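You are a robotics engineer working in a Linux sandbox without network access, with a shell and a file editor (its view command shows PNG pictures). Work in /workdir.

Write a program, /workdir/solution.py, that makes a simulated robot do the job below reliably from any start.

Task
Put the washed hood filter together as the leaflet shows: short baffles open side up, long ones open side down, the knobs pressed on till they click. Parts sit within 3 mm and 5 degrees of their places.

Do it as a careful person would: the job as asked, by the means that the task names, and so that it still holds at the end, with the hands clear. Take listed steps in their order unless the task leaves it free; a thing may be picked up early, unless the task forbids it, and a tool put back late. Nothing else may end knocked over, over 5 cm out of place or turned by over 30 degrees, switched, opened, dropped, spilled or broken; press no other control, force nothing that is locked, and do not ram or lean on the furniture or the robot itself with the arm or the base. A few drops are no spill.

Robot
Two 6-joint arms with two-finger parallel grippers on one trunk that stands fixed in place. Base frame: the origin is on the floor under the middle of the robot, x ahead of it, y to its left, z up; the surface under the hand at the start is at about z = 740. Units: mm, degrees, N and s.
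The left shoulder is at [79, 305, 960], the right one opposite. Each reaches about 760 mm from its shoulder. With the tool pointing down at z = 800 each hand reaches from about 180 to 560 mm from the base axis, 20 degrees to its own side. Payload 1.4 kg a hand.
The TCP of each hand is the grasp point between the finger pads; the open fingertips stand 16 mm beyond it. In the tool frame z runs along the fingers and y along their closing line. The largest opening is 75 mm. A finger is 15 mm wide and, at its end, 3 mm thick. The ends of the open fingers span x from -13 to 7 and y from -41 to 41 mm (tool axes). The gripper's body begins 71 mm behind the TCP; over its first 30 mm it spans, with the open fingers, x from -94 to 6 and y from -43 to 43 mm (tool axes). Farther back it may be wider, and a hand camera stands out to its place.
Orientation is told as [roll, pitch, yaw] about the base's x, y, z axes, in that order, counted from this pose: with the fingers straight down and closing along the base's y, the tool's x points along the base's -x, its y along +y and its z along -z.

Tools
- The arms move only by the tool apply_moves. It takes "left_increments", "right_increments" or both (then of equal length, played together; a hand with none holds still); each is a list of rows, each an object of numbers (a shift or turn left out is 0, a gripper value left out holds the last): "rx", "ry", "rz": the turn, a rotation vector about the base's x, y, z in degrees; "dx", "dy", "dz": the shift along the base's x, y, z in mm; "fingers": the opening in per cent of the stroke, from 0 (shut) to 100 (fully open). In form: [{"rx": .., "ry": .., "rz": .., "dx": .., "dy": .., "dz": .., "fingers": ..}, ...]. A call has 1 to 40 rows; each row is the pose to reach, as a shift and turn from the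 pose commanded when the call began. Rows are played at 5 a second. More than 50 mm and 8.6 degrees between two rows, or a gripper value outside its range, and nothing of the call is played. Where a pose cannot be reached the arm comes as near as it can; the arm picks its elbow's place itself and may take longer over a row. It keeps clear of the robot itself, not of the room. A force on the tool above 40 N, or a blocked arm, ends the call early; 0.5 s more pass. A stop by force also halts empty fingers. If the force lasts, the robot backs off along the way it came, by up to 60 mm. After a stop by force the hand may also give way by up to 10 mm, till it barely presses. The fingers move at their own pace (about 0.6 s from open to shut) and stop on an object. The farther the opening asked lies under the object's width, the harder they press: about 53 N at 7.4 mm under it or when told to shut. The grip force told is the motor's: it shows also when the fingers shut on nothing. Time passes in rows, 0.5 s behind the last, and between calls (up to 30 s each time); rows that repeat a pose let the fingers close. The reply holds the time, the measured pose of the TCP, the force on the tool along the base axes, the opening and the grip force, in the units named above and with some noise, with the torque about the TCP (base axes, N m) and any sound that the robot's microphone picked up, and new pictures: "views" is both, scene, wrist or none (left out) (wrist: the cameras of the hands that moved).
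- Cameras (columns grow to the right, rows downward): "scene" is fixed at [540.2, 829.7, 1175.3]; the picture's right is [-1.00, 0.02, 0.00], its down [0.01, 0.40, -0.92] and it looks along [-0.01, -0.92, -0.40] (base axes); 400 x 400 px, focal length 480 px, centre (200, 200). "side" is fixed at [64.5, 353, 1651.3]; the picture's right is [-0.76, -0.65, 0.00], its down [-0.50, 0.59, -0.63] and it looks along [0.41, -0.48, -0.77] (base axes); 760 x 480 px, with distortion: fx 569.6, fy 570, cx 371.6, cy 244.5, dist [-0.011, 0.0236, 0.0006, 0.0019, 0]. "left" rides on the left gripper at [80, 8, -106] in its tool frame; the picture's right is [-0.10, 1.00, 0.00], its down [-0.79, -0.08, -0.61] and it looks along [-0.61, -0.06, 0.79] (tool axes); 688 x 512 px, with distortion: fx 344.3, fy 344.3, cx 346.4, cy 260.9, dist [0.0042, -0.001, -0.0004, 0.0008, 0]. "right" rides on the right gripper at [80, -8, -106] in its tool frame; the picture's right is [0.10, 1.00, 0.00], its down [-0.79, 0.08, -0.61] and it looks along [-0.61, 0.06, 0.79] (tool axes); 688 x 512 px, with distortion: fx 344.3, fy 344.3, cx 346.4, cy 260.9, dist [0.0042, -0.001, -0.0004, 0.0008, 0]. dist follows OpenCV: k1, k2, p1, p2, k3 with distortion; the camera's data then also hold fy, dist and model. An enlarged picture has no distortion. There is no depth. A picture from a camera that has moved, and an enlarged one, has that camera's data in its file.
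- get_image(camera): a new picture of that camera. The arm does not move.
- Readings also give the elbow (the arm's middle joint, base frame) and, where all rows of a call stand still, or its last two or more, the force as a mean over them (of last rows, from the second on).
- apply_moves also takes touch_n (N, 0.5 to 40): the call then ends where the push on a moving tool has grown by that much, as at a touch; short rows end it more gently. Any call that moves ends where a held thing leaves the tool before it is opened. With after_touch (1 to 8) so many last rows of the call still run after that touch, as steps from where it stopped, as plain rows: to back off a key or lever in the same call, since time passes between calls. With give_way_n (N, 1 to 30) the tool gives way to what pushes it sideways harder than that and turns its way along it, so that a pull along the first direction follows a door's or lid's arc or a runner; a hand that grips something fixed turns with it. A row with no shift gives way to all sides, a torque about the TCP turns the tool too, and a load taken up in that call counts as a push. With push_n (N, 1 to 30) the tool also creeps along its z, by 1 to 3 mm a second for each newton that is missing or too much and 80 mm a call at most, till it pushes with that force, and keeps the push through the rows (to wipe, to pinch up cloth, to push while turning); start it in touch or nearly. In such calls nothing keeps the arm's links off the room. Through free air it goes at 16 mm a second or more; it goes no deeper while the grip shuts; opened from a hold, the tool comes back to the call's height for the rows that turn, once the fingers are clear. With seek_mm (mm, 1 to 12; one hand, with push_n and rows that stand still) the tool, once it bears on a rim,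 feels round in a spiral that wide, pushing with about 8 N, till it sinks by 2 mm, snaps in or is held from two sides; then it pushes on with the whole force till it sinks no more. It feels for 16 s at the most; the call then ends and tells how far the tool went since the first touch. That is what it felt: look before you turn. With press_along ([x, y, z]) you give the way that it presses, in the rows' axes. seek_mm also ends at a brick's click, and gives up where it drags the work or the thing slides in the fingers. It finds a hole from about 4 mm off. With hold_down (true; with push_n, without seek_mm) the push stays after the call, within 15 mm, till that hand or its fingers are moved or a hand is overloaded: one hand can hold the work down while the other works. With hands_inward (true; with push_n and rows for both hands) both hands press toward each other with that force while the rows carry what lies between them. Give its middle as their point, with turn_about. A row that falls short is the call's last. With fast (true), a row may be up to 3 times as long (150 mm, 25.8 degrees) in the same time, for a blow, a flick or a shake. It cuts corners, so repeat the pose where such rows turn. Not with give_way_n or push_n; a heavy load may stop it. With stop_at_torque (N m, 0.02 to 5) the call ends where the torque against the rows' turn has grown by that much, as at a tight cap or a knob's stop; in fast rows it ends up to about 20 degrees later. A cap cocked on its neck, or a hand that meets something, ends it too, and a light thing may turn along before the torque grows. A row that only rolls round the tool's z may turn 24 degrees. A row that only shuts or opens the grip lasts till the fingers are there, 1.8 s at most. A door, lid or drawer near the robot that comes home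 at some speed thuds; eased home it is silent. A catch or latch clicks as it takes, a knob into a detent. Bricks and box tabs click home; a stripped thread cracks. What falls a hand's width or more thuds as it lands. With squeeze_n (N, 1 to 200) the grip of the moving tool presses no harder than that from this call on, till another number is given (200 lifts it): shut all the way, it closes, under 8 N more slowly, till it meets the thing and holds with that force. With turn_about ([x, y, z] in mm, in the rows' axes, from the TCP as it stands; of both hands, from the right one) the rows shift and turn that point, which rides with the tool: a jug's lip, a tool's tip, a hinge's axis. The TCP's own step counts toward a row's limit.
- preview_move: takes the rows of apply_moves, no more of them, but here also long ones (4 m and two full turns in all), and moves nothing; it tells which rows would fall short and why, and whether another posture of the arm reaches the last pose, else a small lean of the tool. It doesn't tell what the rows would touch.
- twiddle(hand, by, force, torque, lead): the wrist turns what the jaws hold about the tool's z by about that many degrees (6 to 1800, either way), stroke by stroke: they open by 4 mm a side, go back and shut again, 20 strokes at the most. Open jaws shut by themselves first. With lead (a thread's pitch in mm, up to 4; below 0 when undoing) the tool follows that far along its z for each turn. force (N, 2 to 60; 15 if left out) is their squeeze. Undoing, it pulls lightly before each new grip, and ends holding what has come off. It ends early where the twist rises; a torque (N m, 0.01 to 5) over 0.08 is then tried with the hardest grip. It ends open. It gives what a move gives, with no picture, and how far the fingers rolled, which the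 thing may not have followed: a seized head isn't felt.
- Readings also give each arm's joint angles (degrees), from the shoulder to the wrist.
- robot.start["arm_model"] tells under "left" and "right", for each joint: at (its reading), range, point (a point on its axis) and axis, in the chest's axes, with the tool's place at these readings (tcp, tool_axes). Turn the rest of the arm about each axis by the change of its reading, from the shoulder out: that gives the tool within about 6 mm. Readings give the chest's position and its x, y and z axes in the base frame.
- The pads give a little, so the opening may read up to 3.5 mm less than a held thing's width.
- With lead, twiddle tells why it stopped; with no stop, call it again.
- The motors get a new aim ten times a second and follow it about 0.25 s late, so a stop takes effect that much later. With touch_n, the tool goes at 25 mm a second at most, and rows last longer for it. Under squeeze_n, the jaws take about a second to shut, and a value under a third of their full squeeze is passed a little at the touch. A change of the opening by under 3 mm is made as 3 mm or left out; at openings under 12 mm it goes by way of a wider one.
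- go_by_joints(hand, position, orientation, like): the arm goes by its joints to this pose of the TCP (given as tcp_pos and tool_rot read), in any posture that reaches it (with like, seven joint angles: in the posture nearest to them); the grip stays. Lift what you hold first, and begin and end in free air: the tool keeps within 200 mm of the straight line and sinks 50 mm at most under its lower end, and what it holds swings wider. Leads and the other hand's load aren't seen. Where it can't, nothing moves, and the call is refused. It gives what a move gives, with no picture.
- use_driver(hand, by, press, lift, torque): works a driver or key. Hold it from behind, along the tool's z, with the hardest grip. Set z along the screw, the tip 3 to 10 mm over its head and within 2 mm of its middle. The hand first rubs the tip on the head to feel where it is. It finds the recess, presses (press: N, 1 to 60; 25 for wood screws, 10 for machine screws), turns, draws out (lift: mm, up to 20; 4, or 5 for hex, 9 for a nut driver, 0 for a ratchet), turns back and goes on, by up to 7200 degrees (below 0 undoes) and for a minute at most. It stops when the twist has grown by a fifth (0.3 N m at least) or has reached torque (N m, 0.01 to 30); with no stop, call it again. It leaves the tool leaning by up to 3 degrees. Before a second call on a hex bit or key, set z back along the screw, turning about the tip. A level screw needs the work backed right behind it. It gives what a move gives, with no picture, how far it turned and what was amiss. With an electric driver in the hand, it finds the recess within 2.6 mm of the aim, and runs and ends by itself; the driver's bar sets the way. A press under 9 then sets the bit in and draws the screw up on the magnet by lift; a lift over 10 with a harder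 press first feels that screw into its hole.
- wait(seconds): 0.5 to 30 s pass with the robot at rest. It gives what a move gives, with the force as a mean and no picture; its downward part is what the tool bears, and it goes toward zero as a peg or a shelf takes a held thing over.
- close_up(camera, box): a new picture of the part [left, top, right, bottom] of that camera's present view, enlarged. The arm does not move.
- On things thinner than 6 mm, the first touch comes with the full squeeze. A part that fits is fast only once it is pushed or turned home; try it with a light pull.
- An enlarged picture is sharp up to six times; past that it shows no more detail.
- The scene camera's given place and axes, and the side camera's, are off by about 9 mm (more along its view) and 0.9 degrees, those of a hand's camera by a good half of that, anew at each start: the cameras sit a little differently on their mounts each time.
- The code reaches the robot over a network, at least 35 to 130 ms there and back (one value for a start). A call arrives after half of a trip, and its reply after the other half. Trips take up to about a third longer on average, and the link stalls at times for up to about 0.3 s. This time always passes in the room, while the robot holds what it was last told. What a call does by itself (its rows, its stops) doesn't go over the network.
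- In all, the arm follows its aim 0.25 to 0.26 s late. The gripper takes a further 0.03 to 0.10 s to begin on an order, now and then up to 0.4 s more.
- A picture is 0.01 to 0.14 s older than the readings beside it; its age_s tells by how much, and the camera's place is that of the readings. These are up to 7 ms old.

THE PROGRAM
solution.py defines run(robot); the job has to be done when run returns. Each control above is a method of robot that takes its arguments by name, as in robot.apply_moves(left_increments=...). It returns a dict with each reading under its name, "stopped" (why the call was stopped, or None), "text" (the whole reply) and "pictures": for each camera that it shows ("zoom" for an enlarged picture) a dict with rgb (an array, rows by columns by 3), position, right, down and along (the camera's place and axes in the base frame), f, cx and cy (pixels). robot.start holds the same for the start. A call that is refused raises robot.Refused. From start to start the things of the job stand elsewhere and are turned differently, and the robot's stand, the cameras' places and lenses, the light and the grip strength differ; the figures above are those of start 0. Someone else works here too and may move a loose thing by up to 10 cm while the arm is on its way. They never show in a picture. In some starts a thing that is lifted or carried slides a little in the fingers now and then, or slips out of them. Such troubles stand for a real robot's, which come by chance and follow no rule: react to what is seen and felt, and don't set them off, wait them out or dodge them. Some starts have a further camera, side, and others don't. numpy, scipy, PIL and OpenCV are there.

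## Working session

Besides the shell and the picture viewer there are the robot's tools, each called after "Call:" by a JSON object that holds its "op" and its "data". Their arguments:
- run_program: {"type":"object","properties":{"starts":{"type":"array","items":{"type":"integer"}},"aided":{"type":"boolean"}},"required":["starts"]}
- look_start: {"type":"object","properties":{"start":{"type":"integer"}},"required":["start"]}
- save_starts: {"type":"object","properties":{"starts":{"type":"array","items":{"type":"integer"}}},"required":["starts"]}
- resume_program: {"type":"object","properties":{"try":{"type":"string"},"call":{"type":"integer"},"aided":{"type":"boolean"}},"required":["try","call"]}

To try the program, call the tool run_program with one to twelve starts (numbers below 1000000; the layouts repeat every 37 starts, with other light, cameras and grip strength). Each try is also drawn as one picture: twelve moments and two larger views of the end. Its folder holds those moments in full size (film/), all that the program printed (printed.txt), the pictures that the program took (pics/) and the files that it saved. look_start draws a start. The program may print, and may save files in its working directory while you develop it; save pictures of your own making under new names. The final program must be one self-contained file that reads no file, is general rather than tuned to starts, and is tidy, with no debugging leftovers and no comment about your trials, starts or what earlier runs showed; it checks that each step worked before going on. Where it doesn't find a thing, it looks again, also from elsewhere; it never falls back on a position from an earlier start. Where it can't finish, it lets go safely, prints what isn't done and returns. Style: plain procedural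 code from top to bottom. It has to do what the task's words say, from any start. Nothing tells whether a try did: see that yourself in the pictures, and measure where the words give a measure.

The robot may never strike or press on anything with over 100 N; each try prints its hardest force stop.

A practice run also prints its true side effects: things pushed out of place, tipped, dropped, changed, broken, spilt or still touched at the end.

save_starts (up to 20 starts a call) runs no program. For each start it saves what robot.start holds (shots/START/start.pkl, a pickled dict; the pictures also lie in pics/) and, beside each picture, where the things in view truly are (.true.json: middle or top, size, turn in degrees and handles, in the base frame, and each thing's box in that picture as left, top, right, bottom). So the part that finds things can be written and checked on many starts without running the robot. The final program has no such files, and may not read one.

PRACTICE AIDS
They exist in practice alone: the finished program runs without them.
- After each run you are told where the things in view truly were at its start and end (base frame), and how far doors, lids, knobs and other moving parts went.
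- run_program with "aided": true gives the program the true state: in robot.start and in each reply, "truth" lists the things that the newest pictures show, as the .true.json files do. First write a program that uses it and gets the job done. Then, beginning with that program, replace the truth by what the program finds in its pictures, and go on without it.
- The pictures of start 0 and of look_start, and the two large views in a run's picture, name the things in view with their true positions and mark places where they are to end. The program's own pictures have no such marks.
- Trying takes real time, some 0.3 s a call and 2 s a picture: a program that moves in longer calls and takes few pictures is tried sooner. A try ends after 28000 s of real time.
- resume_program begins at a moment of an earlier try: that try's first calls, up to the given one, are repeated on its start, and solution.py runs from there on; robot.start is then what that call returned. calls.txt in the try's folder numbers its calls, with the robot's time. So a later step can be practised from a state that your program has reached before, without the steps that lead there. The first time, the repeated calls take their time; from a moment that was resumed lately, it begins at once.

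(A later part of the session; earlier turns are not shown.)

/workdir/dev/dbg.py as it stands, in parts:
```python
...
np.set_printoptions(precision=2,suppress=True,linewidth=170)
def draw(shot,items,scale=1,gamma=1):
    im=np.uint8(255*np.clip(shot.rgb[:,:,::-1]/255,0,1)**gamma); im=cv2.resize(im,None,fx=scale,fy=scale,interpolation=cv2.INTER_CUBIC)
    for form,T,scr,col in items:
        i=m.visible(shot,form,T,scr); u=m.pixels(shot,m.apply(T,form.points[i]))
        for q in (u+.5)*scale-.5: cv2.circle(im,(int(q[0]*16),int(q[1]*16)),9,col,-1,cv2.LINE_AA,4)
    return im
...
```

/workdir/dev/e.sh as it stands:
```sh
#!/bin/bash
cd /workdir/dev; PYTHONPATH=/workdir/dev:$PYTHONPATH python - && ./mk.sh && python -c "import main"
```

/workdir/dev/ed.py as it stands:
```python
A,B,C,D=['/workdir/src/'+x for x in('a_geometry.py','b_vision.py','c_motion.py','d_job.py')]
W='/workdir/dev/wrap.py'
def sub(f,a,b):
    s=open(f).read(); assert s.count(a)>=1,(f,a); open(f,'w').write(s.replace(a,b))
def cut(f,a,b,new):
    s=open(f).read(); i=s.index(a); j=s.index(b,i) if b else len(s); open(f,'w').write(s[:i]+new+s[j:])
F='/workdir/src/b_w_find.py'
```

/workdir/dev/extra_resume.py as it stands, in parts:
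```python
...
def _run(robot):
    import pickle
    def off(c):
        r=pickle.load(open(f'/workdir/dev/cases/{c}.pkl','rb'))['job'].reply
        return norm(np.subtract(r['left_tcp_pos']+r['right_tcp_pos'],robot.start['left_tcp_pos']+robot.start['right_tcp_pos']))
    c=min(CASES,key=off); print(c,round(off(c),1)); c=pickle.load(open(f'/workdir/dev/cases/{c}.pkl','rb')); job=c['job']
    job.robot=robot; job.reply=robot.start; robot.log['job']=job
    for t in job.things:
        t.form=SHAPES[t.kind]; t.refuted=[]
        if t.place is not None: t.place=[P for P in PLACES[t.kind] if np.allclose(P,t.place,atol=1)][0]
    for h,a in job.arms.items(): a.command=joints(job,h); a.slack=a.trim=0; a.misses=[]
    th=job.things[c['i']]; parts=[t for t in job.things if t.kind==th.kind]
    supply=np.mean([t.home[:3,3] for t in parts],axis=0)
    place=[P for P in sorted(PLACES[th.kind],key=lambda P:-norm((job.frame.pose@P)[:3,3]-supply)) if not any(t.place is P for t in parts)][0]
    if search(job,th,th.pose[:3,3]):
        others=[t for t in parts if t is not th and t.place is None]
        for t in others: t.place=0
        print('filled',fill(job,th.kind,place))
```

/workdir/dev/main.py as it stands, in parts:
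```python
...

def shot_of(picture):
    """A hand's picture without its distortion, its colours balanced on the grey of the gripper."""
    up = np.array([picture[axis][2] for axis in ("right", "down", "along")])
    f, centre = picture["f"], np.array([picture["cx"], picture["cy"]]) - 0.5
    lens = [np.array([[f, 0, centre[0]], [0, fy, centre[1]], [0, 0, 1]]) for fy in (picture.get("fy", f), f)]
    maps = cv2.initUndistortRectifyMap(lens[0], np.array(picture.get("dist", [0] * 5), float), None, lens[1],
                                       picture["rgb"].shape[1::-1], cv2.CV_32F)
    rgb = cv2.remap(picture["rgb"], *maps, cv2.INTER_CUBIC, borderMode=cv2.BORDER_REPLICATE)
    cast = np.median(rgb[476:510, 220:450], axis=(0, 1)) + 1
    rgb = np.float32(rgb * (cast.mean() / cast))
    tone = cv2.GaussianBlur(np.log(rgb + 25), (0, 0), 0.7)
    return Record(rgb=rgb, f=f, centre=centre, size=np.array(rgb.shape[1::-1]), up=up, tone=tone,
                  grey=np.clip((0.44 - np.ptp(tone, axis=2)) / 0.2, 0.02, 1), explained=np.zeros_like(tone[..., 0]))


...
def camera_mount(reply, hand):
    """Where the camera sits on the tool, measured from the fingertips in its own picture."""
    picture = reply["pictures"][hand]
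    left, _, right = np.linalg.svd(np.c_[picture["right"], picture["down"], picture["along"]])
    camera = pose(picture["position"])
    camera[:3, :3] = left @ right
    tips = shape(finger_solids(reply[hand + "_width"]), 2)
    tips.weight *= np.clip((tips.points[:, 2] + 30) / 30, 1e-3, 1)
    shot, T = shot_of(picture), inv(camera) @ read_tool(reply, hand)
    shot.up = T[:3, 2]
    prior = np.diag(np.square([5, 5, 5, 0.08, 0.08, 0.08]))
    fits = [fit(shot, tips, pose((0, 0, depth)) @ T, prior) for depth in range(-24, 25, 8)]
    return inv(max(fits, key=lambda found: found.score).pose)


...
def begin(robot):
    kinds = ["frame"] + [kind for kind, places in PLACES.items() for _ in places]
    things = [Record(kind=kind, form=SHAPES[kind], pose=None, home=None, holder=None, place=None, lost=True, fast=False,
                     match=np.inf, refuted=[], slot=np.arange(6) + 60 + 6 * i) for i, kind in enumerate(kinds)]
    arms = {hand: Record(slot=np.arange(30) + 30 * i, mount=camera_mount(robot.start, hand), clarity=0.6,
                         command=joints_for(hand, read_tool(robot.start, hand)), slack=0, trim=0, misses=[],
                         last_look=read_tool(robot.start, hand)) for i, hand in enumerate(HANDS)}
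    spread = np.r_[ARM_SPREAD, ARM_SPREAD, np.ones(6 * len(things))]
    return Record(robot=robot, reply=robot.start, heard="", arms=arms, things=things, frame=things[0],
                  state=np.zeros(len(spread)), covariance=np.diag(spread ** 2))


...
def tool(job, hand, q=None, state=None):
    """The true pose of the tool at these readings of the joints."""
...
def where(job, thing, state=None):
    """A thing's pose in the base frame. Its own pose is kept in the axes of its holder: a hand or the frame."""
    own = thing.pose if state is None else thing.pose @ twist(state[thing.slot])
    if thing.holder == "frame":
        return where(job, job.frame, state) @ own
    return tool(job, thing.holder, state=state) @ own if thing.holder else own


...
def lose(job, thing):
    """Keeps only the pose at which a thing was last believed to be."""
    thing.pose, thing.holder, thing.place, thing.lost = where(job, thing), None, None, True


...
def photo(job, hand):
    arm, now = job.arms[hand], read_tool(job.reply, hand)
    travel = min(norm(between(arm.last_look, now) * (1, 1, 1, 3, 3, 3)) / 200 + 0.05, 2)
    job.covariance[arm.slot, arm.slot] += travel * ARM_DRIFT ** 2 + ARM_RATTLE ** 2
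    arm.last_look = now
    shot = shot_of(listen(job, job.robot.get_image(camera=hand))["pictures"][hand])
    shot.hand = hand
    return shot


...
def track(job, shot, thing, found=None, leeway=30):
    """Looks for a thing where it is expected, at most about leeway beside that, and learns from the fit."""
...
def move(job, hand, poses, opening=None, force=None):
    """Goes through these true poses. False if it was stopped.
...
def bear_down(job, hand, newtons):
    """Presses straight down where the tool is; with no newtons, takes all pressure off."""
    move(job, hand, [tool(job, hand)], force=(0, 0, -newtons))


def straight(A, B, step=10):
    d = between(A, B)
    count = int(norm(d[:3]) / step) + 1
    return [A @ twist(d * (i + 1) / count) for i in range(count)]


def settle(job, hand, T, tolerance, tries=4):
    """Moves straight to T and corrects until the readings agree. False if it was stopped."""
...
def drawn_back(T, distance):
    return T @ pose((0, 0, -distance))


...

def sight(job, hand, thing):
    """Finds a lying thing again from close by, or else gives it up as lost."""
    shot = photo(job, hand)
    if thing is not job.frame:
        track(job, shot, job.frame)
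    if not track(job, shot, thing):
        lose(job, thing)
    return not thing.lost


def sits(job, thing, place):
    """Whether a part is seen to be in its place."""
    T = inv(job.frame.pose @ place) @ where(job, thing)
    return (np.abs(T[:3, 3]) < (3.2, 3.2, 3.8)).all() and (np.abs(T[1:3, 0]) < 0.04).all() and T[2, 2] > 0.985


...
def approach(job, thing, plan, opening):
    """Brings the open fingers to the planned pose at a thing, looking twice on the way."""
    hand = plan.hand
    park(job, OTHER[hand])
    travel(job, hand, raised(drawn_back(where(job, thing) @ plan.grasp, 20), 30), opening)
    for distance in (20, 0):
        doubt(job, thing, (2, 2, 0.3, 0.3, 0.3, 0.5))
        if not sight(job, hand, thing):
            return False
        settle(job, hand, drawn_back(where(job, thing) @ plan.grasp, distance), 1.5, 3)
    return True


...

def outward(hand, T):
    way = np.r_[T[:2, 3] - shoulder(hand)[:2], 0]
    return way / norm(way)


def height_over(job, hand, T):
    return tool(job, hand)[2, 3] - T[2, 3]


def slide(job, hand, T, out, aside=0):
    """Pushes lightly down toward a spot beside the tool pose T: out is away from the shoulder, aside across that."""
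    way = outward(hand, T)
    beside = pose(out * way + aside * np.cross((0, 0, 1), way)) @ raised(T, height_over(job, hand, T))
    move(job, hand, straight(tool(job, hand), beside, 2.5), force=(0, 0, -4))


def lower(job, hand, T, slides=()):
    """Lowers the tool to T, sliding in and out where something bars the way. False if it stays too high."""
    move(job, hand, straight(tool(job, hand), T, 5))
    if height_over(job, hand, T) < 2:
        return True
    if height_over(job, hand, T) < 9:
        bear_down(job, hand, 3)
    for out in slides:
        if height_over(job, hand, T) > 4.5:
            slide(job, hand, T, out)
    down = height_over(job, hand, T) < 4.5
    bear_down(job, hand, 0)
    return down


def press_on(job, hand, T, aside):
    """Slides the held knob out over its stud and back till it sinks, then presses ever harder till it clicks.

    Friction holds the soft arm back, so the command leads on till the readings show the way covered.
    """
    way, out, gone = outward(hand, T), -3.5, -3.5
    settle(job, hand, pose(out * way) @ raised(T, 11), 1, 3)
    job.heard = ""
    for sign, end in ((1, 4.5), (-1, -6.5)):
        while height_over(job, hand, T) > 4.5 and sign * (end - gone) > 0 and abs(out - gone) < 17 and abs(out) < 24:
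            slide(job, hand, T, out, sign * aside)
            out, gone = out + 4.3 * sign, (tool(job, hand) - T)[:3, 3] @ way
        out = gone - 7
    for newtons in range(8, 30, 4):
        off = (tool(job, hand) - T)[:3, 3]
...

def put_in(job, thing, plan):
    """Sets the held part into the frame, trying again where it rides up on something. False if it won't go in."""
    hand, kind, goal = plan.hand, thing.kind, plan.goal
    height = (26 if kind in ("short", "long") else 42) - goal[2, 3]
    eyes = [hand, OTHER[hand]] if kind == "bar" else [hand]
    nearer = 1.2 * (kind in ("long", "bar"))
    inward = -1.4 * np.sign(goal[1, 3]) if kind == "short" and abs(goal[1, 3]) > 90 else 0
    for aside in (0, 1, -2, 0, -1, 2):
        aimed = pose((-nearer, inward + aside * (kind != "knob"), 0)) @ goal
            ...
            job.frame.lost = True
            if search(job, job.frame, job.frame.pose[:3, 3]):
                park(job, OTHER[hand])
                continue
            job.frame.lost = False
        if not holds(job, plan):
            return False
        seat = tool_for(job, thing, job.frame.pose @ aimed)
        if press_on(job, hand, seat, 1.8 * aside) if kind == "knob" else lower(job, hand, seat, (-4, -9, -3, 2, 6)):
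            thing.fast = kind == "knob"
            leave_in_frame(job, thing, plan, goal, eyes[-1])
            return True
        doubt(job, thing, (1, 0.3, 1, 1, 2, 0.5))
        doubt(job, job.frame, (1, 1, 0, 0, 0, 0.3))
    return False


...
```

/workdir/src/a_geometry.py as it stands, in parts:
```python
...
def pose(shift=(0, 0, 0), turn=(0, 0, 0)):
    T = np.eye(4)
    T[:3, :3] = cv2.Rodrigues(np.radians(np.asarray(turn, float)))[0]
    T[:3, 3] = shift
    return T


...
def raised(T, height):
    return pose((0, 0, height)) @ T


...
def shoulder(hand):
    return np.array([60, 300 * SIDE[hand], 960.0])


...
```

```bash
cd /workdir/dev; cat lw.py; python3 - <<'X'
import glob,re,numpy as np,collections
S=collections.defaultdict(list)
for f in sorted(glob.glob('../runs/02[345]*/trace.txt')+glob.glob('../runs/031*/trace.txt')):
    kind=None
    for l in open(f):
        if ' pick ' in l: hand=l.split()[2]
        if 'put_in' in l: kind=re.sub(r'\d','',l.split()[2]); P=[]
        if 'put_by' in l: kind=None
        if 'lined' in l: P=[]
        if kind and ' force [' in l: P.append((l.split('force [')[1].split(']')[0].split()[-1],np.array(l.split(' at [')[1].split(']')[0].split(),float)))
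        if kind and kind!='knob' and 'lowered' in l:
            off=np.array(l.split('[')[1].split(']')[0].split(),float); ok='True' in l; n=sum(p[0]=='-4' for p in P)
            s=''
            if n:
                T=P[-1][1]-off; w=T[:2]-(60,300 if hand=='left' else -300); w/=np.linalg.norm(w)
                s=' '.join(f"{(p[1]-T)[:2]@w:.0f}/{(p[1]-T)[2]:.0f}" for p in P[:-1]); print(f.split('/')[2],l.split()[0],kind,ok,'way',w.round(1),s)
            S[kind].append((ok,n>0))
for k,v in S.items(): print(k,len(v),collections.Counter(v))
X
```

```text
import glob,re,sys,numpy as np
np.set_printoptions(precision=0,suppress=True,linewidth=200)
V=lambda s:np.array([float(x) for x in s.split()])
from collections import Counter
cnt=Counter()
for f in sorted(sum([glob.glob(f'../runs/{p}*/trace.txt') for p in sys.argv[1:]],[])):
    F=[]
    for l in open(f):
        if ' pick ' in l: hand=l.split()[2]; kind=re.sub(r'\d','',l.split()[3]); F=[]
        k=re.search(r'force \[(.*?)\] at \[(.*?)\] off \[(.*?)\]',l)
        if k: F.append((V(k[1]),V(k[2])))
        if 'lined' in l: F=[]
        k=re.search(r'lowered (\w+) \[(.*?)\]',l)
        if k:
            n=sum(f_[2]==-4 for f_,p in F); cnt[kind,k[1],n]+=1
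            if n:
                T=F[-1][1]-V(k[2]); w=T[:2]-(60,300 if hand=='left' else -300); r=np.linalg.norm(w); w/=r
                print(f.split('/')[2][4:],l[:4],kind,k[1][0],'az %d'%np.degrees(np.arctan2(w[1],w[0])),' '.join('(%.0f,%.0f,%.0f)'%((p-T)[:2]@w,(p-T)[:2]@(-w[1],w[0]),(p-T)[2]) for f_,p in F[:-1]))
print(sorted(cnt.items()))
024_start37 306 bar True way [0.9 0.3] -2/5 -3/2
024_start38 268 long True way [0.9 0.5] -2/2
024_start38 386 bar False way [0.9 0.5] 2/10 1/7 2/7 4/5 5/5
024_start38 403 bar False way [0.9 0.5] 2/17 -3/17 -1/17 4/17 8/16
024_start42 66 short True way [0.9 0.4] 3/14 -4/10 -3/1
024_start44 78 short True way [ 0.9 -0.5] 4/12 -4/10 -2/1
024_start44 330 bar True way [ 0.9 -0.4] -2/7 -5/5 -3/-0
024_start44 359 bar True way [ 0.9 -0.5] 2/14 -1/12 1/3
024_start46 442 bar True way [ 0.8 -0.5] 0/15 -2/12 -2/4
024_start48 87 short True way [0.9 0.4] 2/13 -4/10 -3/1
024_start55 73 short False way [ 0.9 -0.5] 7/11 1/11 5/12 7/12 11/12
024_start55 299 long False way [0.8 0.6] 2/9 -1/8 -0/8 3/7 6/7
024_start55 318 long False way [0.8 0.6] 3/8 3/7 0/7 1/6 3/6 6/6
024_start55 353 bar True way [ 0.9 -0.4] -0/15 -3/9 -3/1
024_start55 395 bar False way [ 0.9 -0.4] 7/11 4/14 5/14 6/11 7/5
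024_start55 412 bar False way [ 0.9 -0.4] 5/15 2/14 2/12 4/9 6/9
024_start55 429 bar True way [ 0.9 -0.4] 7/14 2/14 3/8 5/4
025_start39 66 short False way [ 0.9 -0.5] 3/13 1/12 2/12 7/13 11/14
025_start39 313 bar False way [ 0.9 -0.4] 3/16 -4/16 -1/15 3/15 7/15
025_start39 327 bar False way [ 0.9 -0.4] 2/15 -1/15 -1/14 3/9 5/8
025_start39 340 bar True way [ 0.9 -0.4] 1/14 -4/14 -2/13 -1/2
025_start39 368 bar False way [ 0.9 -0.5] -2/15 -5/15 -5/14 -4/14 -2/15
025_start41 189 long False way [0.8 0.6] 0/8 0/9 -3/10 -3/8 -2/8 -1/6
025_start41 360 bar True way [ 0.7 -0.7] 1/16 -4/17 -2/16 -1/4
025_start43 47 short False way [ 0.8 -0.6] 0/16 -1/17 -1/15 -0/14 1/13
025_start43 61 short False way [ 0.8 -0.6] 1/16 -3/16 -3/15 -2/13 0/13
025_start43 76 short False way [ 0.8 -0.6] 1/16 -4/16 -3/15 -1/14 1/14
025_start43 88 short False way [ 0.8 -0.6] -1/16 -4/16 -4/14 -3/14 -1/12
025_start43 100 short False way [ 0.8 -0.6] 3/16 -2/16 -2/14 -1/13 1/13
025_start43 115 short False way [ 0.8 -0.6] -1/16 -3/16 -2/14 -2/13 -1/12
025_start47 439 bar True way [ 0.9 -0.5] 7/5 4/4
025_start49 81 short True way [ 0.9 -0.3] 5/14 -3/12 -2/3
025_start52 223 long True way [0.7 0.7] 1/8 -2/1
025_start54 124 short True way [ 1.  -0.2] 6/14 -4/13 -3/6 -1/1
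025_start83 83 short True way [ 0.8 -0.6] -0/5 -2/3
031_start120 374 bar True way [ 0.9 -0.4] 0/15 -6/7 -3/2
031_start76 75 short False way [ 0.9 -0.5] 4/14 2/12 3/13 6/13 10/13
031_start84 168 long False way [0.9 0.5] 0/9 -1/10 -3/10 -3/8 -2/7 3/5
031_start84 177 long True way [0.9 0.5] 3/10 -1/4
031_start87 108 short True way [ 0.9 -0.5] 4/14 -4/10 -2/2
031_start87 283 bar False way [0.8 0.6] 1/11 -4/10 -3/9 3/9 7/9
031_start87 299 bar True way [0.8 0.6] 1/9 0/8 1/5 2/2
031_start89 56 short False way [ 0.8 -0.5] 5/21 3/20 4/20 4/20 5/21
031_start89 118 short False way [ 0.9 -0.4] 6/15 0/15 3/15 7/15 11/15
031_start89 133 short False way [ 0.9 -0.4] 6/14 2/13 4/14 7/15 10/15
031_start89 144 short False way [ 0.9 -0.4] 5/15 1/16 3/16 7/16 11/16
031_start89 262 long True way [ 0.9 -0.4] 1/8 -1/6 -2/5 -2/1
031_start89 357 bar True way [ 0.9 -0.5] -2/8 -3/8 -3/7 -2/7 -0/1
031_start91 183 long True way [ 1.  -0.3] 8/6 3/7 -2/6 -2/2
031_start93 278 long True way [0.9 0.4] -0/5 -1/1
short 133 Counter({(True, False): 113, (False, True): 13, (True, True): 7})
long 106 Counter({(True, False): 96, (True, True): 6, (False, True): 4})
bar 53 Counter({(True, False): 33, (True, True): 12, (False, True): 8})
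```

```bash
cd /workdir; dev/e.sh <<'X'
from ed import *
cut(D,'def outward(hand, T):','def put_in(job','''def height_over(job, hand, T):
    return tool(job, hand)[2, 3] - T[2, 3]


def outward(hand, T):
    way = np.r_[T[:2, 3] - shoulder(hand)[:2], 0]
    return way / norm(way)


def sweep(job, hand, T, ends, aside=0):
    """Slides the held part to and fro under a light push, till the tool sinks to T.

    The ends count from T, away from the shoulder. Friction holds the soft arm back, so the command
    leads on till the readings show the way covered.
    """
    way, out, gone = outward(hand, T), -3.5, 0
    for end in ends:
        sign = np.sign(end)
        while height_over(job, hand, T) > 4.5 and sign * (end - gone) > 0 and abs(out - gone) < 17 and abs(out) < 24:
            beside = pose(out * way + sign * aside * np.cross((0, 0, 1), way)) @ raised(T, height_over(job, hand, T))
            move(job, hand, straight(tool(job, hand), beside, 2.5), force=(0, 0, -4))
            out, gone = out + 4.3 * sign, (tool(job, hand) - T)[:3, 3] @ way
        out = gone - 7 * sign


def lower(job, hand, T, ends=()):
    """Lowers the tool to T, sliding between the ends where something bars the way. False if it stays too high."""
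    move(job, hand, straight(tool(job, hand), T, 5))
    if height_over(job, hand, T) < 2:
        return True
    if height_over(job, hand, T) < 9:
        bear_down(job, hand, 3)
    sweep(job, hand, T, ends)
    down = height_over(job, hand, T) < 4.5
    bear_down(job, hand, 0)
    return down


def press_on(job, hand, T, aside):
    """Slides the held knob out over its stud and back till it sinks, then presses ever harder till it clicks."""
    settle(job, hand, pose(-3.5 * outward(hand, T)) @ raised(T, 11), 1, 3)
    job.heard = ""
    sweep(job, hand, T, (4.5, -6.5), aside)
    for newtons in range(8, 30, 4):
        off = (tool(job, hand) - T)[:3, 3]
        if "snap" in job.heard or norm(off[:2]) > 12 or not -12 < off[2] < 4.5:
            break
        bear_down(job, hand, newtons)
    bear_down(job, hand, 0)
    return "snap" in job.heard


''')
sub(D,"lower(job, hand, seat, (-4, -9, -3, 2, 6))","lower(job, hand, seat, (-4, 4))")
# colour balance
sub(B,'''def shot_of(picture):
    """A hand's picture without its distortion, its colours balanced on the grey of the gripper."""
''','''def shot_of(picture, casts):
    """A hand's picture without its distortion, its colours balanced on the grey of the gripper.

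    The gripper mirrors what lies near it, so its colour is taken from all pictures of this camera so far.
    """
''')
sub(B,'''    cast = np.median(rgb[476:510, 220:450], axis=(0, 1)) + 1
    rgb = np.float32(rgb * (cast.mean() / cast))
''','''    gripper = np.median(rgb[476:510, 220:450], axis=(0, 1)) + 1
    casts.append(gripper / gripper.mean())
    rgb = np.float32(rgb / np.median(casts, 0))
''')
sub(B,"shot, T = shot_of(picture), inv","shot, T = shot_of(picture, []), inv")
sub(B,'''["pictures"][hand])
    shot.hand''','''["pictures"][hand], arm.casts)
    shot.hand''')
sub(B,"slack=0, trim=0, misses=[],\n                         last_look","slack=0, trim=0, misses=[],\n                         casts=[], last_look")
# looks that fail
sub(B,"match=np.inf, refuted=[], slot","match=np.inf, unseen=0, refuted=[], slot")
cut(D,'def sight(job, hand, thing):','def sits(','''def sight(job, hand, thing):
    """Finds a lying thing again from close by, or else gives it up as lost.

    Where that has failed twice though the search showed the thing, the search is believed.
    """
    shot = photo(job, hand)
    if thing is not job.frame:
        track(job, shot, job.frame)
    if not track(job, shot, thing) and thing.unseen < 2:
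        thing.unseen += 1
        lose(job, thing)
    return not thing.lost


''')
sub(D,'''drawn_back(where(job, thing) @ plan.grasp, distance), 1.5, 3)
    return True''','''drawn_back(where(job, thing) @ plan.grasp, distance), 1.5, 3)
    thing.unseen = 0
    return True''')
sub('/workdir/dev/dbg.py',"def draw(","_so=m.shot_of; m.shot_of=lambda p,c=None:_so(p,[] if c is None else c)\ndef draw(")
sub('/workdir/dev/extra_resume.py',"t.refuted=[]","t.refuted=[]; t.unseen=0")
sub('/workdir/dev/extra_resume.py',"a.misses=[]","a.misses=[]; a.casts=[]")
X
grep -n "def slide\|slide(" src/*.py; awk '$1>=430 && $1<=456' runs/031_start120/trace.txt | cut -c1-150;  awk '$1>=440 && $1<=470' runs/031_start76/trace.txt | cut -c1-150; awk '$1>=66 && $1<=80' runs/031_start93/trace.txt | cut -c1-150
```

```text
 430     settle n=3 [ 0.2 -0.2 -0.7]
 431   picked True w=20.4
 431  put_in knob13 to [ 88.7 132.2  28.2]
 433      #272 l frame0 ok 0.73 [-1.4  2.6  0.7  0.3 -0.2  0. ]
 433      #273 l knob13* ok 0.74 [-2.1  0.5  2.5  1.  -1.9  0. ]
 435     settle n=2 [0.8 0.6 0.1]
 436      #274 l frame0 ok 0.70 [ 0.1  2.   0.2  0.2 -0.2  0.1]
 436      #275 l knob13* ok 0.78 [-0.8  0.1  0.3  0.3 -0.2 -0. ]
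 436    lined True [ 0.5 -0.9  2.4 -0.  -0.2 -0.1] sd [0.9 0.2 0.3 0.6 0.6 0. ]
 439     settle n=3 [ 1.  -0.5  0.3]
 440     force [ 0  0 -4] at [648.6 173.9 791.8] off [ 0.1 -1.5 -7.9] F=[-8.4, 1.2, 3.0]
 441     force [ 0  0 -8] at [648.2 172.2 789.7] off [-0.4 -1.8 -2.1] F=[-12.4, 3.2, 9.5]
 442     force [  0   0 -12] at [648.4 173.2 788.9] off [ 0.2  1.  -0.8] F=[-1.6, 1.5, 14.4]
 443    TEXT heard: snap
 443     force [  0   0 -16] at [647.2 173.2 786.8] off [-1.2  0.  -2.2] F=[-2.0, 0.6, 19.9]
 444     force [0 0 0] at [649.6 172.3 791.9] off [ 2.3 -0.9  5.1] F=[7.4, -1.4, -0.6]
 444    pressed True [-2.4 -2.4  3.5] F=[7.4, -1.4, -0.6]
 446   put [ 88.7 132.2  28.2  -0.    0.  -15. ] lost=False holder=frame
 446 FILL knob [-88.7 132.2  28.2] t=798
 446  pick right knob12 at [ 391.3 -312.6  743.9] up=1.00 g=[-2.4  4.2 19. ] z=[ 3.5 -6.  -7.2] price 1.4
 449      #277 r knob12 NO 0.00 [-0.1  0.  -0.1 -0.   0.   0. ]
 449   picked False w=42.6
 449  SEARCH knob12 near [ 391.3 -312.6  743.9]
 451      #278 r frame0 ok 0.66 [ 1.3  0.  -0.6 -0.2 -0.1 -0.2]
 453      #279 r frame0 ok 0.72 [ 1.2  0.9 -1.5 -0.4 -0.1 -0.2]
 453   FOUND True [ 366.4 -357.3  742.     1.4    1.1   -0. ]
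 453  pick right knob12 at [ 366.4 -357.3  742. ] up=1.00 g=[-2.4  4.2 19. ] z=[ 3.5 -6.  -7.2] price 1.4
 455      #281 r knob12 ok 0.77 [-1.5 -2.4  2.3 -0.2  0.3 -0. ]
 456     settle n=1 [-1.3  0.2  0.3]
 440      #268 r frame0 ok 0.66 [-0.4  0.4  0.3 -0.1  0.1  0.5]
 440      #269 r knob13* ok 0.76 [-1.1 -0.   1.8 -0.3  0.2 -0. ]
 441     settle n=1 [-0.5 -0.4  0.3]
 442      #270 r frame0 ok 0.66 [ 2.  -1.7  0.1  0.2  0.2  0. ]
 442      #271 r knob13* ok 0.75 [-0.9  0.   0.6  0.3  0.2 -0. ]
 444     settle n=2 [ 1.4  0.1 -0.4]
 445      #272 r frame0 ok 0.67 [ 0.2  0.2 -0.1  0.2  0.1  0.2]
 445      #273 r knob13* ok 0.73 [-0.3 -0.   0.2  0.1  0.2  0. ]
 445    lined True [ 1.1 -0.4  1.5  0.1 -0.  -0.2] sd [0.7 0.2 0.5 0.5 0.5 0.1]
 448     settle n=3 [-0.5  0.2 -0.7]
 449     force [ 0  0 -4] at [432.  -43.  800.8] off [-0.9  0.4 -0.5] F=[-0.2, -1.0, 7.9]
 450     force [ 0  0 -4] at [433.3 -43.6 800.7] off [-3.1 -2.6 -0.1] F=[-6.8, -5.2, 5.9]
 451     force [ 0  0 -4] at [433.7 -42.5 801. ] off [-6.2 -3.9  0.3] F=[-2.4, -1.0, 7.4]
 452     force [ 0  0 -4] at [438.2 -41.1 800.9] off [-5.3 -5.  -0. ] F=[-3.0, -1.2, 4.8]
 453     force [ 0  0 -4] at [440.3 -38.3 800.7] off [-6.7 -4.6 -0.2] F=[-4.0, -1.9, 4.9]
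 454     force [ 0  0 -4] at [438.9 -39.  801.4] off [4.4 3.2 0.7] F=[2.8, -0.1, 4.2]
 455     force [ 0  0 -4] at [438.8 -39.7 801.8] off [7.8 5.  0.4] F=[5.6, 3.4, 2.0]
 456     force [ 0  0 -4] at [435.7 -40.8 801.3] off [ 8.3  6.3 -0.5] F=[2.7, 1.1, 3.0]
 457     force [ 0  0 -4] at [432.8 -44.2 801.1] off [ 8.9  5.3 -0.2] F=[1.2, 1.9, 2.6]
 458     force [ 0  0 -4] at [427.5 -46.7 801. ] off [ 7.1  5.3 -0. ] F=[2.4, 2.0, 2.8]
 459     force [0 0 0] at [428.1 -46.  801.7] off [0.6 0.7 0.7] F=[-0.4, -1.4, -1.5]
 459    pressed False [-7.7 -4.6 10.8] F=[-0.4, -1.4, -1.5]
 461      #274 r frame0 ok 0.64 [-0.8  0.5 -0.1 -0.   0.   0.2]
 461      #275 r knob13* ok 0.76 [-0.2  0.   0.1 -0.1  0.4 -0. ]
 463     settle n=2 [-0.9 -0.1 -2.8]
 464      #276 r frame0 ok 0.66 [-0.5  2.3  0.   0.3  0.1  0.2]
 464      #277 r knob13* ok 0.68 [-0.1 -0.   0.1 -0.2  0.1  0. ]
 466     settle n=2 [-0.8 -0.4  0. ]
 467      #278 r frame0 ok 0.67 [ 0.   0.5 -0.1  0.1  0.2  0.1]
 467      #279 r knob13* ok 0.73 [-0.1 -0.   0.1  0.   0.2 -0. ]
 467    lined True [-1.1 -0.1  0.1  0.   0.2 -0.1] sd [0.7 0.2 0.5 0.5 0.5 0.1]
 470     settle n=3 [-1.2 -0.1 -0.6]
  67     settle n=2 [1.1 1.1 0.9]
  68      #65 l frame0 ok 0.53 [ 0.3  0.6  0.8 -0.  -0.1  0.1]
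  68      #66 l short5* ok 0.71 [ 0.2  0.  -0.  -0.  -0.1  0. ]
  68    lined True [ 0.7  0.5  1.1  0.  -0.   0. ] sd [0.5 0.2 0.4 0.2 0.3 0.2]
  70     force [ 0  0 -3] at [517.6 -38.2 767.7] off [-0.5 -0.3 -4.5] F=[-5.0, 5.0, 1.9]
  71     force [0 0 0] at [519.  -38.  769.1] off [1.4 0.2 1.4] F=[-6.0, 6.0, 0.0]
  71    lowered True [ 1.  -1.5 -0.9] F=[-6.0, 6.0, 0.0]
  74      #67 l frame0 ok 0.56 [-1.3 -1.1  0.1 -0.1 -0.1 -0.1]
  74      #68 l short5 ok 0.85 [-2.8 -0.6  2.8 -5.7 -0.8  0.4]
  74   put [  0.  -52.6   5.6  -4.4  -0.3   0.2] lost=False holder=frame
  74 FILL short [0.  0.  3.5] t=152
  74  pick left short4 at [555.9 358.2 744. ] up=1.00 g=[-30.2  16.2  21.2] z=[ 4.7  0.  -8.8] price 1.3
  76      #70 l short4 NO 0.00 [ 0.1 -0.   0.1  0.  -0.   0. ]
  76   picked False w=21.8
  76  SEARCH short4 near [555.9 358.2 744. ]
  78      #71 l frame0 ok 0.56 [-0.3 -1.1  1.  -0.1  0.2 -0.2]
  80      #72 l frame0 ok 0.55 [-1.2 -2.5 -1.3 -0.   0.2 -0.4]
  80   FOUND True [462.2 363.9 745.4  -1.4  -0.6  83.7]
  80  pick left short4 at [462.2 363.9 745.4] up=1.00 g=[-30.2  16.2  21.2] z=[ 4.7  0.  -8.8] price 1.0
```

```bash
cd /workdir && ls && wc -l src/*.py dev/main.py solution.py && cat dev/build.sh dev/mk.sh dev/e.sh && head -5 dev/extra.py
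```

```text
dev
pics
runs
shots
solution.py
src
start0
   273 src/a_geometry.py
   439 src/b_vision.py
   183 src/b_w_find.py
   380 src/c_motion.py
   377 src/d_job.py
  1652 dev/main.py
  1675 solution.py
  4979 total
#!/bin/bash
cd /workdir/src; cat a_*.py b_*.py c_*.py d_*.py > /workdir/dev/main.py 2>/dev/null
#!/bin/bash
# dev solution.py = main + wrapper
/workdir/dev/build.sh
{ cat /workdir/dev/main.py; cat <<'X'

_run = run
class _Mod:
    def __getattr__(s, k):
        try: return globals()[k]
        except KeyError: raise AttributeError(k)
    def __setattr__(s, k, v): globals()[k] = v
def run(robot):
    import sys; sys.path.insert(0, '/workdir/dev'); import wrap
    wrap.go(_Mod(), robot, _run)
X
cat /workdir/dev/extra.py 2>/dev/null; } > /workdir/solution.py
#!/bin/bash
cd /workdir/dev; PYTHONPATH=/workdir/dev:$PYTHONPATH python - && ./mk.sh && python -c "import main"
DROP={}; SEED=1
_search=search
def search(job,thing,near,*a):
    job.searches=getattr(job,'searches',0)+1
    if job.searches>30: raise SystemError('too many searches')
```

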